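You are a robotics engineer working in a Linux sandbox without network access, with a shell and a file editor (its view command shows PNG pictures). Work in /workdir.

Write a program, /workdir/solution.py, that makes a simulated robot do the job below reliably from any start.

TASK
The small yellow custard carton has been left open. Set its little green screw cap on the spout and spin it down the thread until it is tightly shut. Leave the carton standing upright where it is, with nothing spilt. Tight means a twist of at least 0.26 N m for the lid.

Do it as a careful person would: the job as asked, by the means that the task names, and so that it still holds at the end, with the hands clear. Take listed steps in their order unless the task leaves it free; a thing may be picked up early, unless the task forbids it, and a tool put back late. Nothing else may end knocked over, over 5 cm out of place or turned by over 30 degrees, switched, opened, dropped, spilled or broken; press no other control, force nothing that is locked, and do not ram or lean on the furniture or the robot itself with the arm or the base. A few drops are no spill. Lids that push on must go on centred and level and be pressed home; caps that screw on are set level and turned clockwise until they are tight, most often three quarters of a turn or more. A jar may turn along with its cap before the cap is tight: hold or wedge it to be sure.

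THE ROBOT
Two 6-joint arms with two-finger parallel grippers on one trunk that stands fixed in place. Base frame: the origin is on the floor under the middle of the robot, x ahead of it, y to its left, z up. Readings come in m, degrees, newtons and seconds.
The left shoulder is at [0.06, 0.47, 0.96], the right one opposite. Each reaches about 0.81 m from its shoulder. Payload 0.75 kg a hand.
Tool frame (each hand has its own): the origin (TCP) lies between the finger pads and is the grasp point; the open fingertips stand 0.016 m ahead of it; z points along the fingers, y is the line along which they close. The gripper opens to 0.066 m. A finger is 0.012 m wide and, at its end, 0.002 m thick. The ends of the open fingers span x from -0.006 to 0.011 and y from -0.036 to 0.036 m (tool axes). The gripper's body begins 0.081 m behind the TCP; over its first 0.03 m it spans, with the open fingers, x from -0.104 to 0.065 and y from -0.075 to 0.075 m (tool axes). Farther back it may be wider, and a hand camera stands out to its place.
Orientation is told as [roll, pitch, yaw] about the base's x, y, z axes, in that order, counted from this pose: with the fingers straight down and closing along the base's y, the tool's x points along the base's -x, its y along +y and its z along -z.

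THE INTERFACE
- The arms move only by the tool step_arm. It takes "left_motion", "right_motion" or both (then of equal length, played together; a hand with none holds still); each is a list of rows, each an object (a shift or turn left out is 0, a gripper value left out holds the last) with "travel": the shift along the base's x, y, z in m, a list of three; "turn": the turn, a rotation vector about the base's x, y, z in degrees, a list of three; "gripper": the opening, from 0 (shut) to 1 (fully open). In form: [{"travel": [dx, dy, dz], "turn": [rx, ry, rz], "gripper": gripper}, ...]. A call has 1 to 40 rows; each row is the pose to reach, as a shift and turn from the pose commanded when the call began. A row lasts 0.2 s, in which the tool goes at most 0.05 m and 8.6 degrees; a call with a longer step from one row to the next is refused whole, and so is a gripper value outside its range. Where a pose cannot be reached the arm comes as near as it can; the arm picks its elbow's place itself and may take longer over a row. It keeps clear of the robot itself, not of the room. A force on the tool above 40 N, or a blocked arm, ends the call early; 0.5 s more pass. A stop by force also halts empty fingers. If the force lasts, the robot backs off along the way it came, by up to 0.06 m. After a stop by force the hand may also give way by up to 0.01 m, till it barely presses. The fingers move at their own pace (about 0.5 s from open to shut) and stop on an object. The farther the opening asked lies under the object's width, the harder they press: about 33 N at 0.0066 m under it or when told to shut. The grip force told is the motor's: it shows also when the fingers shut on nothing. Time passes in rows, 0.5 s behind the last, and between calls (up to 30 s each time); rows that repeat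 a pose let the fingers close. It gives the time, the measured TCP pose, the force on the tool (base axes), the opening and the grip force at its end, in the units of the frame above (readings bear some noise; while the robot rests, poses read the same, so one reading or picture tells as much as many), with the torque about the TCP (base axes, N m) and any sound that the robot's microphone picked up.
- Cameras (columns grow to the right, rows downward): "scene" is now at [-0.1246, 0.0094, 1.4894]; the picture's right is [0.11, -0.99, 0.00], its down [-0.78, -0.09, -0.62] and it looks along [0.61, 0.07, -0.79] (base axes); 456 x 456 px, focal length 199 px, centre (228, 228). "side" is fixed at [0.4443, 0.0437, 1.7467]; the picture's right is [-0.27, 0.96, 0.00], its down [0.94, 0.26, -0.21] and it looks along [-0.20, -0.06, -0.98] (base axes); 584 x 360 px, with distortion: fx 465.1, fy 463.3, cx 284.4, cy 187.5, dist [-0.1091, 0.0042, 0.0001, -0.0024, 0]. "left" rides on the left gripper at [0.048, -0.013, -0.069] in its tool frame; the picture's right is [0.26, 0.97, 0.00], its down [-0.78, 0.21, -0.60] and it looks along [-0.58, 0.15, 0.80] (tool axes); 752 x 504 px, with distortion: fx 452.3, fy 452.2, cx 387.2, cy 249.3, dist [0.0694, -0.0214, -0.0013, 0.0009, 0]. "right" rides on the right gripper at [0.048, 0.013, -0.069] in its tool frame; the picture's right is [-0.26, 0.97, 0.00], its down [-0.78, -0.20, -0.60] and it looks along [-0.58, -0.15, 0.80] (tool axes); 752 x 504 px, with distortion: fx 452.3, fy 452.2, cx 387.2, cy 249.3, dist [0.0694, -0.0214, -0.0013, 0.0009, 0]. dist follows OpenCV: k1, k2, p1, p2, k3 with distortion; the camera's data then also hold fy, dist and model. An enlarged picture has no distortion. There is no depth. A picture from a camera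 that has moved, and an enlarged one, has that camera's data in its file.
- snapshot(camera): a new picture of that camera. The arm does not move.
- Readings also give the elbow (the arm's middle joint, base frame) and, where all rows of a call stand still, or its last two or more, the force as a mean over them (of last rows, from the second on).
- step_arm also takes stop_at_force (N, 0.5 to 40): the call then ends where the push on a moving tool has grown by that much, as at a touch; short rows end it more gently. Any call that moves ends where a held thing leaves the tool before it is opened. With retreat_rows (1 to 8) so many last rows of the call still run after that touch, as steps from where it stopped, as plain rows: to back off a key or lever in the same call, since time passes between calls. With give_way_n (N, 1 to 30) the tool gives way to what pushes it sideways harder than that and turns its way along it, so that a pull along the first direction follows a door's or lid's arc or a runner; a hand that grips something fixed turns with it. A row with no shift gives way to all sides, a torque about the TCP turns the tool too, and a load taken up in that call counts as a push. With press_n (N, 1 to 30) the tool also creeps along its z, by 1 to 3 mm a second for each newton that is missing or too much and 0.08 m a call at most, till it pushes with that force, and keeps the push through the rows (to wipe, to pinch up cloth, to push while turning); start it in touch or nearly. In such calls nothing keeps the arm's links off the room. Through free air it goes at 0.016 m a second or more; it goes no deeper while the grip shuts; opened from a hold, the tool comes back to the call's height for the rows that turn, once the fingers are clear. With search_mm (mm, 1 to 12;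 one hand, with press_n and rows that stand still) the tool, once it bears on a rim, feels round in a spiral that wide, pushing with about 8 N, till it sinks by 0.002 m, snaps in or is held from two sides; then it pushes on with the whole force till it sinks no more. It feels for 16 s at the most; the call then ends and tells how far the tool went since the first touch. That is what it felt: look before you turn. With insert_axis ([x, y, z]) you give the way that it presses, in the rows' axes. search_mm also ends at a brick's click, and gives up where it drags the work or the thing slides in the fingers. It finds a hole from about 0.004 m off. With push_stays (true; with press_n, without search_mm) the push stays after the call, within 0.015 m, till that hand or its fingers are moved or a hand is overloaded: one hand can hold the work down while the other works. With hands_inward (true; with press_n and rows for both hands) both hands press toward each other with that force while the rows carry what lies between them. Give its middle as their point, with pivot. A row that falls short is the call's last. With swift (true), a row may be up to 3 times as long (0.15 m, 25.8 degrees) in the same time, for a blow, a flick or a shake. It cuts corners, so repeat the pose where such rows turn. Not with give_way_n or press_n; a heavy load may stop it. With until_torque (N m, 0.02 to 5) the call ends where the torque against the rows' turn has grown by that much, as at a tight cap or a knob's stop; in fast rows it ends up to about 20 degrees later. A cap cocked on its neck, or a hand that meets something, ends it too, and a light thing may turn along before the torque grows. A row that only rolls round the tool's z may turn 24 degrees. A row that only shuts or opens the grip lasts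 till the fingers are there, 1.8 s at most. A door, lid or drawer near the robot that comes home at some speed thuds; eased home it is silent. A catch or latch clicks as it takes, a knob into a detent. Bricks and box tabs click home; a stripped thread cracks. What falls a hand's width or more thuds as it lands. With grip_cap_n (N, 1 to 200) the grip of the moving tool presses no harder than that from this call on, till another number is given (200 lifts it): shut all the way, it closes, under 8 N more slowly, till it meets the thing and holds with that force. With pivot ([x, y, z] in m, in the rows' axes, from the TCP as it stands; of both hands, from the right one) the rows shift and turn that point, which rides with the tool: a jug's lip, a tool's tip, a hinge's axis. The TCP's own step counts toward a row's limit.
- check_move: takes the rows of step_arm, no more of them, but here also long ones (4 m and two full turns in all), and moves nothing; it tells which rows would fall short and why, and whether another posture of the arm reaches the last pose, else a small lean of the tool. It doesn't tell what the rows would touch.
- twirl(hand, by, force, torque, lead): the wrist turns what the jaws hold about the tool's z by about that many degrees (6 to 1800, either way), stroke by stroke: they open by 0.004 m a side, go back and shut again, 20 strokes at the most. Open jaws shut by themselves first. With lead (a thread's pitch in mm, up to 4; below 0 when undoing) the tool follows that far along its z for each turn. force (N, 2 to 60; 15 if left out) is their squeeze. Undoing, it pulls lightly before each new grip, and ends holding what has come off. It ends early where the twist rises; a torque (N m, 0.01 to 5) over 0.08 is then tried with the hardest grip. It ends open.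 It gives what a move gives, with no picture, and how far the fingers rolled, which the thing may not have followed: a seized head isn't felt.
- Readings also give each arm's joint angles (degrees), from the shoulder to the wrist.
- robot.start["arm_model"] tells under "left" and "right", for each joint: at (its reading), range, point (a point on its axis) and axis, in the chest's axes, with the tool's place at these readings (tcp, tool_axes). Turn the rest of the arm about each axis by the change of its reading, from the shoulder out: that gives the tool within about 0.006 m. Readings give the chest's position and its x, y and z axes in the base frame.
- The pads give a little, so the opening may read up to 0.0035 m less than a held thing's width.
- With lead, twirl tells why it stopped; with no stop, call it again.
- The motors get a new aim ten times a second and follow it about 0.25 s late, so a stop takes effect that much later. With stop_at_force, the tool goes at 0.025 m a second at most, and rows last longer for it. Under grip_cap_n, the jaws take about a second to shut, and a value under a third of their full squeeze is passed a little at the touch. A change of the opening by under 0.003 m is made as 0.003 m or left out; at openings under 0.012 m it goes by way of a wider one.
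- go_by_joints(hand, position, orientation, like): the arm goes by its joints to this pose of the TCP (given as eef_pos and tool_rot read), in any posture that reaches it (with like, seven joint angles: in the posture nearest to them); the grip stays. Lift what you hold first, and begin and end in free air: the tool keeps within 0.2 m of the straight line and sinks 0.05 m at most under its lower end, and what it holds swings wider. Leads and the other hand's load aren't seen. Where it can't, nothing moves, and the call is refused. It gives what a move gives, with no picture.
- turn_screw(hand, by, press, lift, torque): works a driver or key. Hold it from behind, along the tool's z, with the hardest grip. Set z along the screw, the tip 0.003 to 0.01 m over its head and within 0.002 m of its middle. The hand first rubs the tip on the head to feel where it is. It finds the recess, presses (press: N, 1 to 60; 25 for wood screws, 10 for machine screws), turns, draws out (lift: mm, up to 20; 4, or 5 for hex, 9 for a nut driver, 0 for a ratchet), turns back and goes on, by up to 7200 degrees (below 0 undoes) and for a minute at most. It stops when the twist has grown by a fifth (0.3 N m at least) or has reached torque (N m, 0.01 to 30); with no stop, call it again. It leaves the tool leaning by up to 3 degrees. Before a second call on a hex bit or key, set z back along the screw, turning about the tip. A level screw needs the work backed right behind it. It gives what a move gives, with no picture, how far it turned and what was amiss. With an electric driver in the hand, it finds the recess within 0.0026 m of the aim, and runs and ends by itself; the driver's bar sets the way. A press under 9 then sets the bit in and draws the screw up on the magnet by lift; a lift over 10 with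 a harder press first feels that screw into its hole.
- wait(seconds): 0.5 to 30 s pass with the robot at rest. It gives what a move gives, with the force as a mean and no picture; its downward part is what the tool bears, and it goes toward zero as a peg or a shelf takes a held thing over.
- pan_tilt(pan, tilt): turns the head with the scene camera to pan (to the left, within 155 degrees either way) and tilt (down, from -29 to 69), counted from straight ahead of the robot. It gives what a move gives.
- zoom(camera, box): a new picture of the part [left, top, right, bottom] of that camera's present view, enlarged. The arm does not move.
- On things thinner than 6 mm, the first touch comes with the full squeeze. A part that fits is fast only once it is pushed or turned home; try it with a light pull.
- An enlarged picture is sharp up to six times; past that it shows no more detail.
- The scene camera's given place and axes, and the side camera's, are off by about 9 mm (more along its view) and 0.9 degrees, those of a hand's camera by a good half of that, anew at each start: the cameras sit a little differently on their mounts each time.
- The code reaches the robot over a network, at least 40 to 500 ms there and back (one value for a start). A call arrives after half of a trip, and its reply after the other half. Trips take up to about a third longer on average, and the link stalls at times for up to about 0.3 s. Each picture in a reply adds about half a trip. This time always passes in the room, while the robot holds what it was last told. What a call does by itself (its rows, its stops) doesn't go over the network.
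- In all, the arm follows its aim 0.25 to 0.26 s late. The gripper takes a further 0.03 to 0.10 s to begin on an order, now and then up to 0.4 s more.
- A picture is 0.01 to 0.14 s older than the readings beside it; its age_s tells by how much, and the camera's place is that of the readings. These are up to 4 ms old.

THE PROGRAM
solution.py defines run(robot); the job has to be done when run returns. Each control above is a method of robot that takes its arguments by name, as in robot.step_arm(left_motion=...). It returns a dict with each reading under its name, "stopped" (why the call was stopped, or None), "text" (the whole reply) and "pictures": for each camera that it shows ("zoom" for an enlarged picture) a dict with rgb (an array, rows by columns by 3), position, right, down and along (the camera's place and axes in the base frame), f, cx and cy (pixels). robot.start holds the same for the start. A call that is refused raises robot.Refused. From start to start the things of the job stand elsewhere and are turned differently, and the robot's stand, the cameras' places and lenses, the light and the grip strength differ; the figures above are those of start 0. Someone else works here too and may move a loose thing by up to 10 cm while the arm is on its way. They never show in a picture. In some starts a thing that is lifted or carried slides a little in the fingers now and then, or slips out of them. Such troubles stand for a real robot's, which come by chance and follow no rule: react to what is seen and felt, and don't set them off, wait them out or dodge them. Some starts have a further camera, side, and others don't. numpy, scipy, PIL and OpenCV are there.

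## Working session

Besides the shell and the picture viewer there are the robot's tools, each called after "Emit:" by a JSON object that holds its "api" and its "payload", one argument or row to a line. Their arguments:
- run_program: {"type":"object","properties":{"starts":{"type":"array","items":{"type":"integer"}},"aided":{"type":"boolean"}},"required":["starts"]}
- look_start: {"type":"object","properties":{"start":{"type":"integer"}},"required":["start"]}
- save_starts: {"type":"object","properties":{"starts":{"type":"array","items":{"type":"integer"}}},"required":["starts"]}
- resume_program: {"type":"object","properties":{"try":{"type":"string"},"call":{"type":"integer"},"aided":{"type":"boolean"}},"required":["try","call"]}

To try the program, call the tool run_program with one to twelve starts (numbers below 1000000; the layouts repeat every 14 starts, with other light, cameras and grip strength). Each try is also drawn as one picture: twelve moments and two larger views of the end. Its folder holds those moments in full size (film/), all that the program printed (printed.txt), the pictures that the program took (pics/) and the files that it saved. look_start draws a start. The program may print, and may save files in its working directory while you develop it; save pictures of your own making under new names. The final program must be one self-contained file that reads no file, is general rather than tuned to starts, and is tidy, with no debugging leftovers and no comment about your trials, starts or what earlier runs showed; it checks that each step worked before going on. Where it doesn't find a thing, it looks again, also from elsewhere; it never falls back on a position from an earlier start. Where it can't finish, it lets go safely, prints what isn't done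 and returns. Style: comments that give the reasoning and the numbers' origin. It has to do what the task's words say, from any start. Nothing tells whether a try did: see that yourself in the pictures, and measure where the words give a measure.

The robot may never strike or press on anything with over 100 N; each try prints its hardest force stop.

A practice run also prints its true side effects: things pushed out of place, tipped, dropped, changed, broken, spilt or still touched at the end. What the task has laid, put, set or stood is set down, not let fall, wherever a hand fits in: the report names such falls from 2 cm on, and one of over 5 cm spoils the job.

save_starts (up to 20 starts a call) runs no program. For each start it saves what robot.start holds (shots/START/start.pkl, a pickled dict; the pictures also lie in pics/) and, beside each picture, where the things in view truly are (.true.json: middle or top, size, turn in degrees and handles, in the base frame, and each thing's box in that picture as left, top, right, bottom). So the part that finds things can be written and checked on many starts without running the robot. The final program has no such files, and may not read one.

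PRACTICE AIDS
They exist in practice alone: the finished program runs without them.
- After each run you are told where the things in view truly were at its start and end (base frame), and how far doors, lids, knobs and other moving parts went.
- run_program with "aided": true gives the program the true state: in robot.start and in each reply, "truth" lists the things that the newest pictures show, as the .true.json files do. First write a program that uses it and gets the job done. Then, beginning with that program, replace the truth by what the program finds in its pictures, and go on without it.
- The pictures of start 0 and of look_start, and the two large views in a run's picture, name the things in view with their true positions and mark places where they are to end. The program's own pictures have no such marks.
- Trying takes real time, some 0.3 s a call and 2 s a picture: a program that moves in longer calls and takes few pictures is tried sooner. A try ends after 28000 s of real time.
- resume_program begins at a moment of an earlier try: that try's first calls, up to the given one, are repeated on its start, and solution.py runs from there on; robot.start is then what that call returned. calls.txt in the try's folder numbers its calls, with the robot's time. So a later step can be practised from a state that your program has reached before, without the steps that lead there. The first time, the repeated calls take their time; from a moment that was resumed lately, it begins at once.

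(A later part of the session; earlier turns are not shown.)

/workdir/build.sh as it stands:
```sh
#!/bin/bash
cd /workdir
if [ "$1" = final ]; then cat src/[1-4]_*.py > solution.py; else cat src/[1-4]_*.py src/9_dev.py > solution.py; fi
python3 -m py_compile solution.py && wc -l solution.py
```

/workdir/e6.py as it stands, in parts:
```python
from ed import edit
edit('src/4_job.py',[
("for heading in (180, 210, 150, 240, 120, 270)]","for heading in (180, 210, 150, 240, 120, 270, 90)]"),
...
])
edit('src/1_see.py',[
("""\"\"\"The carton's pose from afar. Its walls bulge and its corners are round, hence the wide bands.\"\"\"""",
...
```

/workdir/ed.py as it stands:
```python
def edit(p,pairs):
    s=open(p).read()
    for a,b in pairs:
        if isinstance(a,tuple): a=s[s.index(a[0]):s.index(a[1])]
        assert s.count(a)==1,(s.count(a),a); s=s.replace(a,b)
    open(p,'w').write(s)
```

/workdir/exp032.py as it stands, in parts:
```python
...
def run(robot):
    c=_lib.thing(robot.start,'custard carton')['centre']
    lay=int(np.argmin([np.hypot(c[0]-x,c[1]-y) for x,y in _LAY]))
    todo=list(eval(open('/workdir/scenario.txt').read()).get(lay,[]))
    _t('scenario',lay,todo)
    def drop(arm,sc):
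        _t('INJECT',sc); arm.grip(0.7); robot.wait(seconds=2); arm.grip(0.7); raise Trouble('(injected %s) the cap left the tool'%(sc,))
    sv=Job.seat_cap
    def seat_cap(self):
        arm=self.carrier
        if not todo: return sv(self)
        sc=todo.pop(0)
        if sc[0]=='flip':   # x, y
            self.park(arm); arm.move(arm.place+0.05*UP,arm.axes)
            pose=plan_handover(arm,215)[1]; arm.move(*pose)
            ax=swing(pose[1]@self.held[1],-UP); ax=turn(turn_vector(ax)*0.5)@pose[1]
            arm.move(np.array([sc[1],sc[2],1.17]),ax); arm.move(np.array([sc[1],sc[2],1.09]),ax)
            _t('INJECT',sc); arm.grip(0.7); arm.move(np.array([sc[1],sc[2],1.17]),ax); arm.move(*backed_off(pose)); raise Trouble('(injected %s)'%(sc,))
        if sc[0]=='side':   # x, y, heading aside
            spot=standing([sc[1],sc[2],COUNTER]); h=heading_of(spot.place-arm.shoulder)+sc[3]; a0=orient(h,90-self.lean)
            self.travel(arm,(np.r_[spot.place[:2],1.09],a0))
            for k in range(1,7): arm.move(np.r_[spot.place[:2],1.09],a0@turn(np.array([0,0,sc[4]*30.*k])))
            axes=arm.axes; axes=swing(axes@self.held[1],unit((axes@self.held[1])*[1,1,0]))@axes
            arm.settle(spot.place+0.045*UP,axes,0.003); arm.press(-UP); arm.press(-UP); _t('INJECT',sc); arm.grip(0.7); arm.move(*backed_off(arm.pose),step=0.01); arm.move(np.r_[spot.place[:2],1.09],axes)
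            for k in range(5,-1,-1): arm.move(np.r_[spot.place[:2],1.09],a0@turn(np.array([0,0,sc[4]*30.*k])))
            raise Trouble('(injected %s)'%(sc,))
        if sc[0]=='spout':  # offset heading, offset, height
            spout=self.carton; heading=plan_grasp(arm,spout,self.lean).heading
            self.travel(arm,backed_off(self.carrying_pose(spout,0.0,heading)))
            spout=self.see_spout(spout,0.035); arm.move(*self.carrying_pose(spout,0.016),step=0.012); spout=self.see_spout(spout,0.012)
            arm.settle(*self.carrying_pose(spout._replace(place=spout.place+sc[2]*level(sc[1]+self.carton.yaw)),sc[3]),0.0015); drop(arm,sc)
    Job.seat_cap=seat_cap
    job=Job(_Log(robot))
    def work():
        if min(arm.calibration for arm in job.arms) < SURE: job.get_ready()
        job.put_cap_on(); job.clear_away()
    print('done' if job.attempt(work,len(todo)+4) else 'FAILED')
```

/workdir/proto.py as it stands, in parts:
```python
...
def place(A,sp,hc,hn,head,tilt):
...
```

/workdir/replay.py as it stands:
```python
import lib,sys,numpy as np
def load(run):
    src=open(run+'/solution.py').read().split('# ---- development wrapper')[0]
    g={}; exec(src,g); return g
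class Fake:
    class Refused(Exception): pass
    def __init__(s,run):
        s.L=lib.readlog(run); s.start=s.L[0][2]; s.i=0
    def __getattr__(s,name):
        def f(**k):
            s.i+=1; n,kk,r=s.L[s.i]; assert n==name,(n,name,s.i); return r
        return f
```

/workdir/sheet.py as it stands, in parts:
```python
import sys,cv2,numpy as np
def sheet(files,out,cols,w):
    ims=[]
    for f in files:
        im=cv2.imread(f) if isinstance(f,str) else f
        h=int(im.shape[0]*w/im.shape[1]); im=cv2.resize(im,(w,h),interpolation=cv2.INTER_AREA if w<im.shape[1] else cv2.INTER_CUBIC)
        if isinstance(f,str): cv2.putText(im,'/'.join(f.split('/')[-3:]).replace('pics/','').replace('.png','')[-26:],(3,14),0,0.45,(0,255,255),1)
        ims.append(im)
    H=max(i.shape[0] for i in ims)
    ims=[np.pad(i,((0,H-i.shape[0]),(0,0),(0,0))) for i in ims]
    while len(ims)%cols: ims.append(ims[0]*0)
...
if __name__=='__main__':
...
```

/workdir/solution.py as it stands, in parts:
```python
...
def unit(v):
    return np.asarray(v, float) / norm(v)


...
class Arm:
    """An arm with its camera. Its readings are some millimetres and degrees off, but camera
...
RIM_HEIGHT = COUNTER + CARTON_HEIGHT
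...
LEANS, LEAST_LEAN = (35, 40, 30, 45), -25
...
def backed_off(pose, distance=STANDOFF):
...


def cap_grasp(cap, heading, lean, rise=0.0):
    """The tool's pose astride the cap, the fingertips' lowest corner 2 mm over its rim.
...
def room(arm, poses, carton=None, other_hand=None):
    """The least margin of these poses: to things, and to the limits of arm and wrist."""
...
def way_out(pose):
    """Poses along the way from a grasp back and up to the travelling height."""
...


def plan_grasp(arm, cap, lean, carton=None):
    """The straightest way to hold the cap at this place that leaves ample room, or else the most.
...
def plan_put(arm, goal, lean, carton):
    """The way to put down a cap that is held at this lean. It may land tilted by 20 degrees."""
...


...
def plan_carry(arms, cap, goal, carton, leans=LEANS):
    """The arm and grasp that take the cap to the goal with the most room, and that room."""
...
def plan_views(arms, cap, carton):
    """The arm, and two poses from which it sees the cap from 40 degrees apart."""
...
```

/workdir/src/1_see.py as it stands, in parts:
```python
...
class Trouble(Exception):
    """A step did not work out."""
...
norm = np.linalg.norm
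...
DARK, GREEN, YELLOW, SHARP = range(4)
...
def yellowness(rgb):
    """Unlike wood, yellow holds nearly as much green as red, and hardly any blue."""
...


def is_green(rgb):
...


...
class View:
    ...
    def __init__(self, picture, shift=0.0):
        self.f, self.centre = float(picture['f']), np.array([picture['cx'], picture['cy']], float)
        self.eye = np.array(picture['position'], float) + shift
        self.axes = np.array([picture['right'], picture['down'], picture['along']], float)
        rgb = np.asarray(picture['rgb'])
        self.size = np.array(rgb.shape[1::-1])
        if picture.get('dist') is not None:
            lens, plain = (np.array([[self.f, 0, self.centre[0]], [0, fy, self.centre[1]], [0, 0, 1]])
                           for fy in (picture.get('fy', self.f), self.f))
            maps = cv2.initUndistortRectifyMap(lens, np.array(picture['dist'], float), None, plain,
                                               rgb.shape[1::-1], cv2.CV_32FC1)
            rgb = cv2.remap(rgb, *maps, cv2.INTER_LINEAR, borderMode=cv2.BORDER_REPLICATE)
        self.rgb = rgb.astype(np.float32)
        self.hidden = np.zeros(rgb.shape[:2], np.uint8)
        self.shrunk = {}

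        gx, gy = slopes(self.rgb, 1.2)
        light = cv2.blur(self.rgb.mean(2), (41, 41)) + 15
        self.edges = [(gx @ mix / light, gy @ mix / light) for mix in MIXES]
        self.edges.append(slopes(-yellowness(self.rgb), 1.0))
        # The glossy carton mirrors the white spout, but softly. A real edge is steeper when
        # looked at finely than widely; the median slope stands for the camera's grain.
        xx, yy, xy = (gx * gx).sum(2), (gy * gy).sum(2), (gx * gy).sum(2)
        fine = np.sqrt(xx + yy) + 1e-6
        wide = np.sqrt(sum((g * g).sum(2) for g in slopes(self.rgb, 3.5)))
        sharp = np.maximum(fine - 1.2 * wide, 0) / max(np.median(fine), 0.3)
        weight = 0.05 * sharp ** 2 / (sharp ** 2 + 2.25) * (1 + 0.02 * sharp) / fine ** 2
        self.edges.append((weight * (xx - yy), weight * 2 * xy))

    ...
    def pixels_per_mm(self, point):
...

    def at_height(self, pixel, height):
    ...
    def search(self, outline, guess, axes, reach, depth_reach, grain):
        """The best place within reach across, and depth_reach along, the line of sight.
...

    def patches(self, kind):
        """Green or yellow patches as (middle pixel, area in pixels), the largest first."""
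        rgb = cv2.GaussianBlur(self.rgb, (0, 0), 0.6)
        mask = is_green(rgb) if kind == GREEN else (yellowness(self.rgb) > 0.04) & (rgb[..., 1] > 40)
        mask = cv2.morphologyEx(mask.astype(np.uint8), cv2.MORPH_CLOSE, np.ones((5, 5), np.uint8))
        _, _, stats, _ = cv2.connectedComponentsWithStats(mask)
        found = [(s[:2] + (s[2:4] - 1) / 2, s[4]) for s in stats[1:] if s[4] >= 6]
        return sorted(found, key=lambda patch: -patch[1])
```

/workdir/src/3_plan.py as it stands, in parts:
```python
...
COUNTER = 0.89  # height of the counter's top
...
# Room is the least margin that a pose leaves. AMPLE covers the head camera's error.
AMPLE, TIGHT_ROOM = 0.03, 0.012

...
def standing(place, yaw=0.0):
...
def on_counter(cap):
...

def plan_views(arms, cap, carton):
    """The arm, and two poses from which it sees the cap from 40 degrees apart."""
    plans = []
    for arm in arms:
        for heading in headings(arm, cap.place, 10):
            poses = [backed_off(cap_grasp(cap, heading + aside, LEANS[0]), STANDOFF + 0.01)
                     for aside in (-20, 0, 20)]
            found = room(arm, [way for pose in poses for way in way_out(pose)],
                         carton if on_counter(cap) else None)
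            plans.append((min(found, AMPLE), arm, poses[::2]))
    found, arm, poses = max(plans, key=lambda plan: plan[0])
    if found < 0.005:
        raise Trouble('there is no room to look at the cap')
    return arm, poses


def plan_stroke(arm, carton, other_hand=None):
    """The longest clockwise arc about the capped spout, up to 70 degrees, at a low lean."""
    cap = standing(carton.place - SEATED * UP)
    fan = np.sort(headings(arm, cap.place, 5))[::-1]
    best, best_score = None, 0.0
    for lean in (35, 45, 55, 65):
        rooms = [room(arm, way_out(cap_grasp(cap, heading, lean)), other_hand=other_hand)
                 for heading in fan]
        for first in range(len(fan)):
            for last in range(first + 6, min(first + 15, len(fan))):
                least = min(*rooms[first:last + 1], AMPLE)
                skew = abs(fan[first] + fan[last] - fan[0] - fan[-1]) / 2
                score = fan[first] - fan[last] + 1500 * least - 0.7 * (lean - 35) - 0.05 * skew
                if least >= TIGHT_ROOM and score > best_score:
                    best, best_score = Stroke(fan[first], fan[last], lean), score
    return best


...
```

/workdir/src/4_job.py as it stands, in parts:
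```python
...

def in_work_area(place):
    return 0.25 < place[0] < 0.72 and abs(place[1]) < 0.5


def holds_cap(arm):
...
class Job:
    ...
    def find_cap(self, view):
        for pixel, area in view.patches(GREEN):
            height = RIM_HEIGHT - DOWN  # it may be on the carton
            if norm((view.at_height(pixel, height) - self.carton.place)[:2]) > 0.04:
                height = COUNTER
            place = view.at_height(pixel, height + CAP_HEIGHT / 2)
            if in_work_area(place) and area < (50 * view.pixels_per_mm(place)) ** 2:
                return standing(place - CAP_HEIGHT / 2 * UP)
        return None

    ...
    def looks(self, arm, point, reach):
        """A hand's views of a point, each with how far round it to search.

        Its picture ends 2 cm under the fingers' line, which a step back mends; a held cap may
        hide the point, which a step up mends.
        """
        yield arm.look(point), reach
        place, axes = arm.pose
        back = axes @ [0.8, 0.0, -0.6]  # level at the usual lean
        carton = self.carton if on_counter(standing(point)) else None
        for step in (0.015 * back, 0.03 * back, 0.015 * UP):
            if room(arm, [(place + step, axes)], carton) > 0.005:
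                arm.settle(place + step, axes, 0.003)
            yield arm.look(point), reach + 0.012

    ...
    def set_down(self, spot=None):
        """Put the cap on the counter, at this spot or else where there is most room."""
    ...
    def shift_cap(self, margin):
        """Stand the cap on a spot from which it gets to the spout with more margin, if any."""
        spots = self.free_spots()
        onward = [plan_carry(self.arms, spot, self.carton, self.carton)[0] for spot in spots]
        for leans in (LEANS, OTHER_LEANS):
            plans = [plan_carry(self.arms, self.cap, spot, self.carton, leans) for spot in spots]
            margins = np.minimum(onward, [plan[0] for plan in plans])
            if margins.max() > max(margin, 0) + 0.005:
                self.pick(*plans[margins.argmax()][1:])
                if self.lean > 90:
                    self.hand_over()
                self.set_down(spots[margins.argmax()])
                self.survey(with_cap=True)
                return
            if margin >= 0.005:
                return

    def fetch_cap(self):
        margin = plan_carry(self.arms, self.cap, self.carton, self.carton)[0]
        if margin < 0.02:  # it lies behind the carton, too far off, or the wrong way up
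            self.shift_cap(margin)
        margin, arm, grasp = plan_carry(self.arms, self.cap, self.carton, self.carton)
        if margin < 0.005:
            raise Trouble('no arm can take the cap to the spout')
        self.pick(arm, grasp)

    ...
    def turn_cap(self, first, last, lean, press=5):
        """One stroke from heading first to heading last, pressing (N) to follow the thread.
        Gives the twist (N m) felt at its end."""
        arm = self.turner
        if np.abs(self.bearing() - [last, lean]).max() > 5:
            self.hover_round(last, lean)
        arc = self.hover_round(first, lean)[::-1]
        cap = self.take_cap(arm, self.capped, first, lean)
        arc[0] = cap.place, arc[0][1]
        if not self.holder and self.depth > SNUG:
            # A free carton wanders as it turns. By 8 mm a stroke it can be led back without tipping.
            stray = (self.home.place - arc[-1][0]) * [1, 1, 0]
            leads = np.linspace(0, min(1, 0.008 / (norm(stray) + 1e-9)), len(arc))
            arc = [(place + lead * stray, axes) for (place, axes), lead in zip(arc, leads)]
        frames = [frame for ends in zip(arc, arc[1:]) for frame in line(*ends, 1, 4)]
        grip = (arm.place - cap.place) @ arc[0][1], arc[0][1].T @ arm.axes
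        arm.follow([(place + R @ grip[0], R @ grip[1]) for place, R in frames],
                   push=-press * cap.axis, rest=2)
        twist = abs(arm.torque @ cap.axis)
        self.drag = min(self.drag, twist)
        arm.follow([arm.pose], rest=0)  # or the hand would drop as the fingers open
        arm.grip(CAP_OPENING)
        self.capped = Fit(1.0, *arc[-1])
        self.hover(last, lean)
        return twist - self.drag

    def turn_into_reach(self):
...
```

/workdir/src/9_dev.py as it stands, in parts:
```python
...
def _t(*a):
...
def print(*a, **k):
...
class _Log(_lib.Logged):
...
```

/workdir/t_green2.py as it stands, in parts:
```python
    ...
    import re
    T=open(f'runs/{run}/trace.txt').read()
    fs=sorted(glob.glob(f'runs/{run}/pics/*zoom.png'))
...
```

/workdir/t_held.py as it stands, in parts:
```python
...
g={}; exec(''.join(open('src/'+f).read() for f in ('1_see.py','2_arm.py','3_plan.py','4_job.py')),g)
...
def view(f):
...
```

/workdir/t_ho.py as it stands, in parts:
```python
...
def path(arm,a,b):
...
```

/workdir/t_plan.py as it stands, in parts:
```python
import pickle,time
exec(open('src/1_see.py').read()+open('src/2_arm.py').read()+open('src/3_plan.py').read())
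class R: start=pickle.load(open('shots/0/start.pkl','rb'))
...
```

```bash
cd /workdir && head -20 runs/035_start200120/trace.txt | cut -c1-150; cat > t_headerr.py <<'E'
import glob,re,json,numpy as np
from t_held import *
LAY=[(.43,.09),(.527,-.032),(.439,.1),(.453,.124),(.473,.087),(.437,.167),(.485,.07),(.393,.188),(.426,.192),(.544,.113),(.448,.122),(.408,.185),(.405,.054),(.528,.161)]
out=[]
for f in sorted(glob.glob('runs/02[79]*/trace.txt')+glob.glob('runs/035*/trace.txt')):
    n=int(f.split('start')[1].split('/')[0]); T=open(f).read()
    m=re.search(r'locate_carton q([\d.]+) \[(.*?)\]',T); p=np.array(m[2].split(),float)/1e3
    eye=np.array(json.load(open(f.replace('trace.txt','pics/000_scene.json')))['position'])
    q=eye+(p-eye)*(1.023-eye[2])/(p[2]-eye[2])
    out.append((n,*((q[:2]-LAY[n%14])*1e3).round(),*((p[:2]-LAY[n%14])*1e3).round(),round(p[2]*1e3-1023)))
print(np.array(out).astype(int).tolist()); print(np.array(out)[:,1:].std(0),np.array(out)[:,1:].mean(0))
E
python3 t_headerr.py
```

```text
1   L move [ 296.6  422.3 1127.5] [-20  26  -1] err [-3.4  2.3  7.5]
2   R move [ 297.2 -422.7 1128.2] [20 26  1] err [-2.8 -2.7  8.2]
4 == survey
6     locate_carton q0.76 [ 458.    76.  1067.2] [-1.4  0.4] yaw 97  
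6 == pick left Grasp(room=0.03, heading=np.float64(-54.41625717353827), lean=40)
7   L move [ 421.4  -32.2 1066.1] [-55  39   0] err [  1.7   0.5 -11.9]
9   L move [417.1 -31.9 949.3] [-55  40   0] err [-2.6  0.8  1.6]
10     cap_outline q0.90 [412.4 -49.3 891. ] [0.  0.2]   
11   L settle [403.3 -37.  921.7] [-55  40   0] err [-1.   0.8 -0.7]
12     cap_outline q0.97 [412.9 -49.6 891.2] [-0.1  0.5]   
13   L settle [409.5 -46.7 910.3] [-54  40   0] err [-1.1 -0.5 -0.3]
14     cap_outline q0.97 [412.9 -49.7 891.4] [-0.1  0.6]   
15   L grip [409.9 -46.3 910.3] [-54  40   0] gap 26.2 eff [ 0.3  0.2 -0.5 -0.1  0.4] -0.09 tz 0.04 
16   L move [411.  -48.1 926.8] [-54  41  -1] err [ 1.1 -1.8  1.5]
17     cap_outline q0.96 [413.1 -50.8 908.8] [0.2 0.1]   
17 == seat_cap
18   L move [393.4 -22.1 968.6] [-54  41  -1] err [ 1.2 -0.7  4. ]
19   L move [ 394.8  -23.1 1076.9] [-54  41  -1] err [ 1.4 -1.  -1.1]
20   L move [ 484.    94.  1075.7] [-20  41   0] err [-0.7 -1.2 -3.2]
21     cap_outline q0.98 [ 488.5   93.1 1057.4] [-0.4 -0.3]   
[[1042, 11, -13, -6, -15, 13], [170048, 35, 1, -1, -4, 27], [2043, 7, -7, -16, -13, 17], [3044, 12, 8, -5, 6, 14], [38, -9, 6, 5, 9, -11], [380049, 27, 15, -7, 5, 29], [4045, -12, -10, -19, -12, 6], [55046, -33, -1, -39, -1, 5], [60047, 1, 1, -17, 2, 13], [990050, 6, 13, -7, 12, 12], [7000, -9, 3, 1, 5, -8], [7015, 17, -16, 42, -17, -20], [7030, 12, 15, -2, 12, 11], [7045, -22, 5, -17, 7, -4], [7060, -23, 2, -21, 2, -1], [7075, -9, -11, 16, -3, -22], [7090, -24, 6, -16, 6, -6], [7105, -17, -7, -15, -7, -2], [7120, -2, -19, -13, -22, 9], [7135, -1, -13, -7, -14, 4], [7150, -1, 1, -4, 1, 2], [7165, 4, -3, 0, -5, 4], [199985, -22, 1, -28, 0, 4], [200000, -9, -2, -5, -1, -4], [200015, -3, -4, -16, -8, 12], [200030, -16, 6, -27, 4, 11], [200045, -11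, -10, 1, -7, -9], [200060, 25, -2, -7, -7, 26], [200075, -12, 2, -22, 2, 8], [200090, 0, -8, -3, -9, 3], [200105, -2, -2, 2, -1, -3], [200120, 46, -4, -15, -11, 44], [200135, -17, 2, -15, 3, -2], [200150, -9, 7, -13, 7, 4]]
[17.3  8.3 13.8  8.5 13.3] [-1.8 -1.1 -8.7 -2.2  5.5]
```

```bash
cd /workdir && cat >> t_headerr.py <<'E'
o=np.array(out,float)
for w in (0,0.25,0.4,0.5,0.6,0.75,1):
    e=o[:,3:5]+w*(o[:,1:3]-o[:,3:5]); print(w,e.mean(0),np.sqrt((e**2).mean(0)),np.sort(np.linalg.norm(e,axis=1))[-4:])
E
python3 t_headerr.py | tail -7; python3 sheet.py v/a.png 2 500 runs/035_start200120/pics/007_zoom.png runs/035_start200120/pics/000_scene.png; python3 show.py runs/035_start200120 6
```

```text
0 [-8.7 -2.2] [16.3  8.7] [27.3 28.  39.  45.3]
0.25 [-7.  -1.9] [14.6  8.5] [24.7 26.5 37.5 39.5]
0.4 [-5.9 -1.8] [14.1  8.4] [23.1 25.6 36.  36.6]
0.5 [-5.2 -1.6] [14.1  8.4] [22.1 25.  33.8 36. ]
0.6 [-4.5 -1.5] [14.4  8.4] [22.6 24.4 31.6 35.4]
0.75 [-3.5 -1.4] [15.2  8.3] [26.  28.4 31.3 34.5]
1 [-1.8 -1.1] [17.4  8.4] [30.9 33.  35.  46.2]
```

View /workdir/v/a.png

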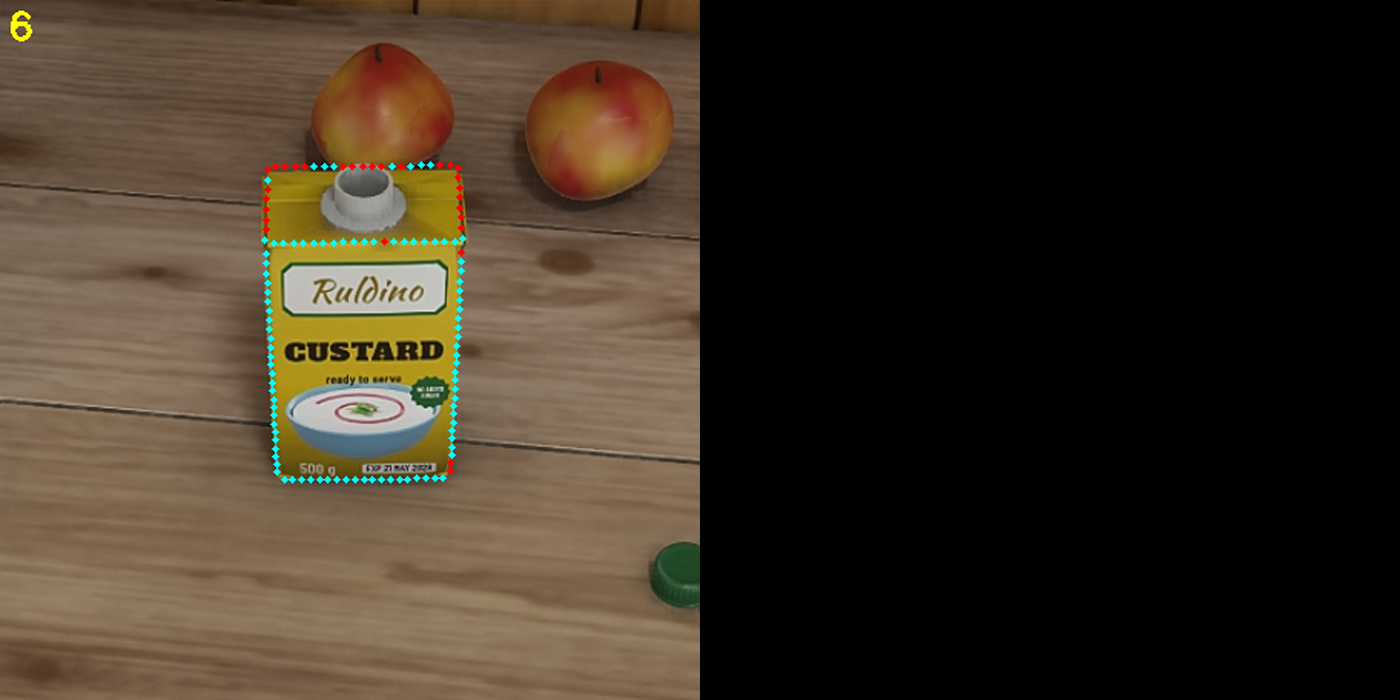

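```bash
cd /workdir && cat > t_area.py <<'E'
import glob,re,json,numpy as np
from t_held import *
CAP=[(.41,-.05),(.46,-.05),(.41,-.05),(.41,-.1),(.41,-.05),(.41,-.1),(.41,-.05),(.41,0),(.41,-.1),(.41,.05),(.46,0),(.41,0),(.41,-.05),(.41,-.1)]
for cam in ('scene','side'):
  true=[];false=[]
  for d in sorted(glob.glob('runs/02[79]*')+glob.glob('runs/03[05]*')):
    n=int(d.split('start')[1]); fs=sorted(glob.glob(d+'/pics/*_%s.png'%cam))
    if not fs: continue
    v=view(fs[1 if cam=='scene' else 0][:-4]); got=False
    for px,area in v.patches(g['GREEN']):
        p=v.at_height(px,0.895)
        if not g['in_work_area'](p): continue
        size=round(float(np.sqrt(area)/v.pixels_per_mm(p)))
        if np.hypot(*(p[:2]-CAP[n%14]))<0.06 and not got: true.append(size); got=True
        else: false.append((n,size))
  print(cam,'true',sorted(true),'\n false',false)
E
python3 t_area.py
```

```text
scene true [15, 16, 16, 16, 16, 16, 16, 16, 17, 17, 17, 17, 17, 17, 17, 18, 18, 18, 18, 18, 18, 18, 18, 18, 18, 18, 18, 19, 19, 19, 19, 19, 19, 19, 19, 20, 20, 20, 20, 20, 20, 21, 21, 21, 22, 22] 
 false []
side true [13, 16, 17, 17, 19, 19, 19, 20, 20, 20, 20, 20, 20, 20, 20, 20, 20, 20, 20, 21, 21, 21, 21, 21, 21, 21, 21, 21, 21, 21, 21, 21, 21, 21, 21, 21, 21, 21, 22, 22, 22, 22, 22, 22, 22] 
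 false [(2043, 10), (55046, 13), (60047, 9), (7000, 8), (7105, 8), (7165, 8), (28012, 8), (42013, 22), (56000, 10), (200030, 8), (200060, 10), (200150, 13)]
```

```bash
cd /workdir && python3 - <<'E'
from ed import edit
edit('src/1_see.py',[
(("    def patches(self, kind):","        mask = cv2.morphologyEx"),'''    def patches(self, kind):
        """Yellow or compact green patches as (middle pixel, area in pixels), the largest first."""
        rgb = cv2.GaussianBlur(self.rgb, (0, 0), 0.6)
        if kind == GREEN:
            mask, fill = is_green(rgb), 0.4
        else:
            mask, fill = (yellowness(self.rgb) > 0.04) & (rgb[..., 1] > 40), 0.0
'''),
("""        found = [(s[:2] + (s[2:4] - 1) / 2, s[4]) for s in stats[1:] if s[4] >= 6]
""","""        found = [(np.array([x + (w - 1) / 2, y + (h - 1) / 2]), area)
                 for x, y, w, h, area in stats[1:] if area >= max(6, fill * w * h)]
"""),
])
edit('src/4_job.py',[
("""            if in_work_area(place) and area < (50 * view.pixels_per_mm(place)) ** 2:
""","""            size = np.sqrt(area) / view.pixels_per_mm(place)  # mm; the carton's green print is smaller
            if in_work_area(place) and 14 < size < 50:
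"""),
("""        Gives the twist (N m) felt at its end.\"\"\"""","""        Gives the twist (N m) felt at its end, or 0 if the fingers have slid off the cap's middle.\"\"\""""),
("""        twist = abs(arm.torque @ cap.axis)
        self.drag = min(self.drag, twist)
""","""        twist, held = abs(arm.torque @ cap.axis), holds_cap(arm)
        self.drag = min(self.drag, twist)
"""),
("""        return twist - self.drag
""","""        return twist - self.drag if held else 0.0
"""),
])
edit('exp032.py',[("        if sc[0]=='spout':","""        if sc[0]=='put':
            self.set_down(standing([sc[1],sc[2],COUNTER])); _t('INJECT',sc); raise Trouble('(injected %s)'%(sc,))
        if sc[0]=='spout':""")])
open('scenario.txt','w').write(repr({12:[('put',0.50,0.065)],7:[('put',0.48,0.225)],0:[('put',0.51,0.10)],5:[('spout',0,0.025,0.001)]}))
E
awk 'length>102 {print FILENAME": "FNR}' src/[1-4]_*.py; python3 t_area.py;  ./exp.sh exp032.py; ls shots/*/pics/*side.png | cut -d/ -f2 | tr '\n' ' '; ls -d shots/* | wc -l
```

```text
src/4_job.py: 125
scene true [15, 16, 16, 16, 16, 16, 16, 16, 17, 17, 17, 17, 17, 17, 17, 18, 18, 18, 18, 18, 18, 18, 18, 18, 18, 18, 18, 19, 19, 19, 19, 19, 19, 19, 19, 20, 20, 20, 20, 20, 20, 21, 21, 21, 22, 22] 
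 false []
side true [13, 16, 17, 17, 19, 19, 19, 20, 20, 20, 20, 20, 20, 20, 20, 20, 20, 20, 20, 21, 21, 21, 21, 21, 21, 21, 21, 21, 21, 21, 21, 21, 21, 21, 21, 21, 21, 21, 22, 22, 22, 22, 22, 22, 22] 
 false [(2043, 10), (55046, 13), (60047, 9), (7000, 8), (7105, 8), (7165, 8), (28012, 8), (42013, 22), (56000, 10), (200030, 8), (200060, 10), (200150, 13)]
0 1 10 11 12 13 14 15 16 17 18 19 2 3 4 5 6 7 8 9 20
```

```bash
cd /workdir && python3 - <<'E'
from ed import edit
edit('src/4_job.py',[("""            size = np.sqrt(area) / view.pixels_per_mm(place)  # mm; the carton's green print is smaller
            if in_work_area(place) and 14 < size < 50:
""","""            size = np.sqrt(area) / view.pixels_per_mm(place)
            if in_work_area(place) and 14 < size < 50:  # mm; the carton's green badge is smaller
""")])
E
./build.sh final; python3 - <<'E'
import pickle,numpy as np,sys
sys.path.insert(0,'/workdir')
from solution import *
class R: start=pickle.load(open('shots/0/start.pkl','rb'))
L,Rr=Arm(R,'left'),Arm(R,'right'); L.other,Rr.other=Rr,L
for lay,c,yaw in ((12,(.405,.054),-16),(7,(.393,.188),-1),(0,(.43,.09),-17),(2,(.439,.1),89)):
    carton=standing([*c,RIM_HEIGHT],yaw); d=unit(np.r_[c,0]-[-.125,.009,0])
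    for k in (0.08,0.1,0.12,0.14):
        s=standing(np.r_[c,COUNTER]+k*d)
        try: pv=plan_views([L,Rr],s,carton)[0].hand
        except Trouble as e: pv='noview'
        m=plan_carry([L,Rr],s,carton,carton)
        print(lay,s.place[:2].round(3),'put45 %.3f'%plan_put(L,s,45,carton).room,'carry %.3f'%m[0],m[1].hand,round(m[2].heading),m[2].lean,pv)
E
```

```text
1493 solution.py
12 [0.485 0.061] put45 0.000 carry 0.000 left -94 45 noview
12 [0.505 0.062] put45 0.010 carry 0.010 left -83 45 noview
12 [0.525 0.064] put45 0.014 carry 0.014 left -71 45 noview
12 [0.544 0.066] put45 0.006 carry 0.006 left -60 45 noview
7 [0.469 0.214] put45 0.006 carry 0.008 left -102 35 left
7 [0.488 0.221] put45 0.022 carry 0.022 left -90 40 left
7 [0.506 0.227] put45 0.025 carry 0.025 left -69 45 left
7 [0.525 0.234] put45 0.028 carry 0.028 left -57 45 left
0 [0.509 0.102] put45 0.001 carry 0.001 left -89 45 noview
0 [0.529 0.104] put45 0.005 carry 0.005 left -68 45 noview
0 [0.549 0.107] put45 0.005 carry 0.005 left -57 45 noview
0 [0.569 0.11 ] put45 -0.005 carry -0.005 left -45 45 noview
2 [0.518 0.113] put45 -0.001 carry -0.001 left -88 45 noview
2 [0.538 0.116] put45 -0.003 carry -0.003 left -67 45 noview
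2 [0.557 0.119] put45 -0.011 carry -0.011 left -65 45 noview
2 [0.577 0.122] put45 -0.012 carry -0.012 left -44 45 noview
```

```bash
cd /workdir && cat > t_views.py <<'E'
import pickle,numpy as np,sys
sys.path.insert(0,'/workdir')
from solution import *
class R: start=pickle.load(open('shots/0/start.pkl','rb'))
L,Rr=Arm(R,'left'),Arm(R,'right'); L.other,Rr.other=Rr,L; arms=[L,Rr]
def pv2(arms,cap,carton):
    grasp,arm=max(((plan_grasp(arm,cap,lean,carton),arm) for arm in arms for lean in LEANS),key=lambda p:p[0].room)
    plans=[]
    for back in (0.06,0.1,0.14):
        for first in (-20,-40,0):
            poses=[backed_off(cap_grasp(cap,grasp.heading+first+aside,grasp.lean),back) for aside in (0,20,40)]
            plans.append((min(room(arm,[w for p in poses for w in way_out(p)],carton),0.02),back,first))
    return grasp.room,max(plans,key=lambda p:p[0])
for c,yaw in (((.405,.054),-16),((.439,.1),89),((.528,.161),40)):
    carton=standing([*c,RIM_HEIGHT],yaw); print(c)
    for x in np.arange(0.58,0.31,-0.04):
        row=''
        for y in c[1]+np.arange(0.2,-0.21,-0.04):
            s=standing([x,y,COUNTER]); r,(v,b,f)=pv2(arms,s,carton)
            try: plan_views(arms,s,carton); old='o'
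            except Trouble: old='-'
            row+=' .... ' if r<0.005 else ' %s%s%s%s '%(old,'n' if v>=0.005 else '-',{0.06:'a',0.1:'b',0.14:'c'}[b],{-20:'0',-40:'<',0:'>'}[f])
        print('%.2f'%x,row)
E
time python3 t_views.py
```

```text
(0.405, 0.054)
0.58  ....  ....  ....  ....  ....  ....  ....  ....  ....  ....  .... 
0.54  ona>  onb0  onb<  ona<  -nc0  ....  -nc0  onb0  ona0  ona0  ona0 
0.50  ona0  ona0  ona0  ona0  onb>  ....  -nb<  ona0  ona0  ona0  ona0 
0.46  ona0  ona0  ona0  ona0  ona>  ....  ....  ona0  ona0  ona0  ona0 
0.42  ona0  ona0  ona0  ona0  ona>  ....  ona0  ona0  ona0  ona0  ona0 
0.38  ona0  ona0  ona0  ona0  ona0  ....  ona0  ona0  ona0  ona0  ona0 
0.34  ona0  ona0  ona0  ona0  ona0  ona0  ona<  onb<  onb0  onb0  onb> 
(0.439, 0.1)
0.58  ....  ....  ....  ....  ....  ....  ....  ....  ....  ....  .... 
0.54  onb0  onb<  ona<  -nb0  -nc>  ....  ....  -nb0  ona0  ona0  ona0 
0.50  ona0  ona0  ona0  ona>  ....  ....  ....  ona<  ona0  ona0  ona0 
0.46  ona0  ona0  ona0  ona>  ....  ....  ....  ona<  ona0  ona0  ona0 
0.42  ona0  ona0  ona0  ona0  ....  ....  ....  ona0  ona0  onc0  onc0 
0.38  ona0  ona0  ona0  ona0  ona0  ona0  ona<  ona<  ona0  onc0  ona0 
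0.34  ona0  ona0  ona0  ona0  ona0  ona0  ona0  ona>  ona>  ona>  ona0 
(0.528, 0.161)
0.58  ....  ....  ....  ....  ....  ....  ....  ....  ....  ....  .... 
0.54  onb0  onb0  onb0  onb0  ....  ....  ....  ....  -nc0  -na0  ona0 
0.50  ona0  ona0  ona0  ona0  onb0  ....  ....  -nb<  -na0  onb0  onb> 
0.46  ona0  ona0  ona0  ona0  ona0  ona>  ona<  ona0  ona0  ona>  ona0 
0.42  ona0  ona0  ona0  ona0  ona0  ona0  ona0  ona0  ona0  ona0  ona0 
0.38  ona0  ona0  ona0  ona0  ona0  ona0  ona0  ona0  ona0  ona0  ona0 
0.34  ona0  ona0  ona0  ona0  ona0  ona0  ona0  ona0  ona0  ona0  ona0 
real	0m39.668s
user	0m38.561s
sys	0m0.071s
```

```bash
cd /workdir && python3 - <<'E'
from ed import edit
edit('src/3_plan.py',[
(("def plan_views","def plan_stroke"),'''def plan_views(arms, cap, carton):
    """The arm, and two poses 40 degrees apart from which it sees the cap, about where it would
    come in to take it."""
    grasps = [(plan_grasp(arm, cap, lean, carton), arm) for arm in arms for lean in LEANS]
    (_, heading, lean), arm = max(grasps, key=lambda grasp: grasp[0].room)
    fans = [[backed_off(cap_grasp(cap, heading + middle + aside, lean), back) for aside in (-20, 0, 20)]
            for back in (0.06, 0.1, 0.14) for middle in (0, -20, 20)]
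    rooms = [room(arm, [way for pose in fan for way in way_out(pose)],
                  carton if on_counter(cap) else None) for fan in fans]
    if max(rooms) < LEAST_ROOM:
        raise Trouble('there is no room to look at the cap')
    return arm, fans[np.minimum(rooms, 0.02).argmax()][::2]


'''),
("AMPLE, TIGHT_ROOM = 0.03, 0.012","AMPLE, TIGHT_ROOM, LEAST_ROOM = 0.03, 0.012, 0.005"),
("""[[backed_off(cap_grasp(cap, heading + middle + aside, lean), back) for aside in (-20, 0, 20)]
            for back in (0.06, 0.1, 0.14) for middle in (0, -20, 20)]""","""[[backed_off(cap_grasp(cap, middle + aside, lean), back) for aside in (-20, 0, 20)]
            for back in (0.06, 0.1, 0.14) for middle in (heading, heading - 20, heading + 20)]"""),
])
edit('src/4_job.py',[
("carton) > 0.005:","carton) > LEAST_ROOM:"),
("            if margin >= 0.005:","            if margin >= LEAST_ROOM:"),
("        if margin < 0.005:","        if margin < LEAST_ROOM:"),
("max(margin, 0) + 0.005:","max(margin, 0) + LEAST_ROOM:"),
])
edit('exp032.py',[("    job=Job(_Log(robot))","    job=Job(_Log(robot))\n    if lay==7: job.robot.start['pictures'].pop('side',None)")])
open('scenario.txt','w').write(repr({12:[('put',0.525,0.064)],7:[('put',0.495,0.224)],5:[('spout',0,0.025,0.001)],11:[('put',0.51,0.22)]}))
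E
awk 'length>102 {print FILENAME": "FNR}' src/[1-4]_*.py;  ./exp.sh exp032.py
```

```text
(no output)
```

Emit:
{"api": "run_program", "payload": {
  "starts": [12,7,11,19],
  "aided": true
}}

```text
start 12: the program ran to its end; ended at 130 s after 79 calls; force stops 0; side effects: none; picture: runs/036_start12/film.png
truly, at the start (base frame, m): custard carton middle [0.405, 0.054, 0.956], turned -16.0 degrees; lid middle [0.41, -0.05, 0.895], turned 90.0 degrees; mug middle [0.61, 0.231, 1.294], turned -129.0 degrees; mug middle [0.609, 0.063, 1.294], turned -122.0 degrees; mug middle [0.613, 0.395, 1.294], turned -120.0 degrees; apple middle [0.66, 0.1, 0.92], turned 90.0 degrees; soup bowl middle [0.664, -0.107, 1.281], turned -89.0 degrees; apple middle [0.66, -0.1, 0.923], turned -170.0 degrees
truly, at the end (base frame, m): custard carton middle [0.405, 0.054, 0.956], turned -15.0 degrees; fruit bowl middle [0.55, 0.5, 0.932], turned 90.0 degrees; mug middle [0.613, 0.395, 1.294], turned -120.0 degrees; lid middle [0.405, 0.054, 1.024], turned 68.0 degrees; mug middle [0.61, 0.231, 1.294], turned -129.0 degrees; soup bowl middle [0.668, -0.308, 1.281], turned -90.0 degrees
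truly, parts that move: dresser top drawer slides from 0 (shut) to 300 (open) mm: 0 at the start, 0 to 0 on the way, 0 at the end; dresser third drawer slides from 0 (shut) to 300 (open) mm: 0 at the start, 0 to 0 on the way, 0 at the end
Trouble: the right arm fell short of its goal.
The cap sits 4.6 mm deep on the spout.
done

start 7: the program ran to its end; ended at 127 s after 82 calls; force stops 0; side effects: none; picture: runs/036_start7/film.png
truly, at the start (base frame, m): custard carton middle [0.393, 0.188, 0.956], turned -1.0 degrees; mug middle [0.61, 0.281, 1.294], turned -129.0 degrees; mug middle [0.613, 0.445, 1.294], turned -120.0 degrees; mug middle [0.609, 0.113, 1.294], turned -122.0 degrees; fruit bowl middle [0.55, 0.55, 0.932], turned 90.0 degrees; lid middle [0.41, 0.0, 0.895], turned 90.0 degrees; apple middle [0.66, 0.15, 0.92], turned 90.0 degrees; mug middle [0.731, 0.278, 1.294], turned -127.0 degrees; soup bowl middle [0.668, -0.258, 1.281], turned -90.0 degrees; mug middle [0.727, 0.449, 1.294], turned -126.0 degrees
truly, at the end (base frame, m): custard carton middle [0.392, 0.188, 0.956], turned -1.0 degrees; lid middle [0.392, 0.188, 1.024], turned 94.0 degrees; fruit bowl middle [0.55, 0.55, 0.932], turned 90.0 degrees; mug middle [0.613, 0.445, 1.294], turned -120.0 degrees; mug middle [0.61, 0.281, 1.294], turned -129.0 degrees; soup bowl middle [0.668, -0.258, 1.281], turned -90.0 degrees
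truly, parts that move: dresser top drawer slides from 0 (shut) to 300 (open) mm: 0 at the start, 0 to 0 on the way, 0 at the end; dresser third drawer slides from 0 (shut) to 300 (open) mm: 0 at the start, 0 to 0 on the way, 0 at the end
Trouble: (injected ('put', 0.495, 0.224)).
The cap sits 4.7 mm deep on the spout.
done

start 11: the program ran to its end; ended at 108 s after 77 calls; force stops 0; side effects: none; picture: runs/036_start11/film.png
truly, at the start (base frame, m): custard carton middle [0.408, 0.185, 0.956], turned -4.0 degrees; lid middle [0.41, 0.0, 0.895], turned 90.0 degrees; mug middle [0.61, 0.281, 1.294], turned -129.0 degrees; mug middle [0.609, 0.113, 1.294], turned -122.0 degrees; mug middle [0.613, 0.445, 1.294], turned -120.0 degrees; soup bowl middle [0.664, -0.057, 1.281], turned -89.0 degrees; apple middle [0.66, -0.05, 0.923], turned -170.0 degrees; apple middle [0.66, -0.15, 0.92], turned -120.0 degrees; fruit bowl middle [0.55, 0.55, 0.932], turned 90.0 degrees; mug middle [0.731, 0.278, 1.294], turned -127.0 degrees; apple middle [0.66, 0.05, 0.92], turned 140.0 degrees
truly, at the end (base frame, m): custard carton middle [0.407, 0.185, 0.956], turned -4.0 degrees; lid middle [0.407, 0.185, 1.024], turned 106.0 degrees; fruit bowl middle [0.55, 0.55, 0.932], turned 90.0 degrees; mug middle [0.613, 0.445, 1.294], turned -120.0 degrees; mug middle [0.61, 0.281, 1.294], turned -129.0 degrees; soup bowl middle [0.668, -0.258, 1.281], turned -90.0 degrees
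truly, parts that move: dresser top drawer slides from 0 (shut) to 300 (open) mm: 0 at the start, 0 to 0 on the way, 0 at the end; dresser third drawer slides from 0 (shut) to 300 (open) mm: 0 at the start, 0 to 0 on the way, 0 at the end
Trouble: (injected ('put', 0.51, 0.22)).
The cap sits 4.7 mm deep on the spout.
done

start 19: the program ran to its end; ended at 148 s after 103 calls; force stops 0; side effects: none; picture: runs/036_start19/film.png
truly, at the start (base frame, m): custard carton middle [0.437, 0.167, 0.956], turned 127.0 degrees; mug middle [0.61, 0.181, 1.294], turned -129.0 degrees; mug middle [0.613, 0.345, 1.294], turned -120.0 degrees; fruit bowl middle [0.55, 0.45, 0.932], turned 90.0 degrees; soup bowl middle [0.668, -0.358, 1.281], turned -90.0 degrees; mug middle [0.609, 0.013, 1.294], turned -122.0 degrees; lid middle [0.41, -0.1, 0.895], turned 90.0 degrees; mug middle [0.727, 0.349, 1.294], turned -126.0 degrees; mug middle [0.731, 0.178, 1.294], turned -127.0 degrees; apple middle [0.66, 0.05, 0.92], turned 90.0 degrees
truly, at the end (base frame, m): custard carton middle [0.438, 0.167, 0.956], turned 126.0 degrees; lid middle [0.438, 0.167, 1.024], turned 113.0 degrees; fruit bowl middle [0.55, 0.45, 0.932], turned 90.0 degrees; mug middle [0.613, 0.345, 1.294], turned -120.0 degrees; soup bowl middle [0.668, -0.358, 1.281], turned -90.0 degrees; mug middle [0.61, 0.181, 1.294], turned -129.0 degrees; dresser top drawer middle [0.482, -0.342, 0.739], slid to 0.0 (shut 0.0, open 0.3); cake plate middle [0.681, 0.572, 1.26], turned -81.0 degrees; cake plate middle [0.681, 0.572, 1.269], turned -58.0 degrees; cake plate middle [0.681, 0.572, 1.279], turned -35.0 degrees; cake plate middle [0.681, 0.572, 1.288], turned -12.0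 degrees; cake plate middle [0.681, 0.572, 1.297], turned 11.0 degrees
truly, parts that move: dresser top drawer slides from 0 (shut) to 300 (open) mm: 0 at the start, 0 to 0 on the way, 0 at the end; dresser third drawer slides from 0 (shut) to 300 (open) mm: 0 at the start, 0 to 0 on the way, 0 at the end
Trouble: (injected ('spout', 0, 0.025, 0.001)) the cap left the tool.
The cap sits 4.7 mm deep on the spout.
done
```

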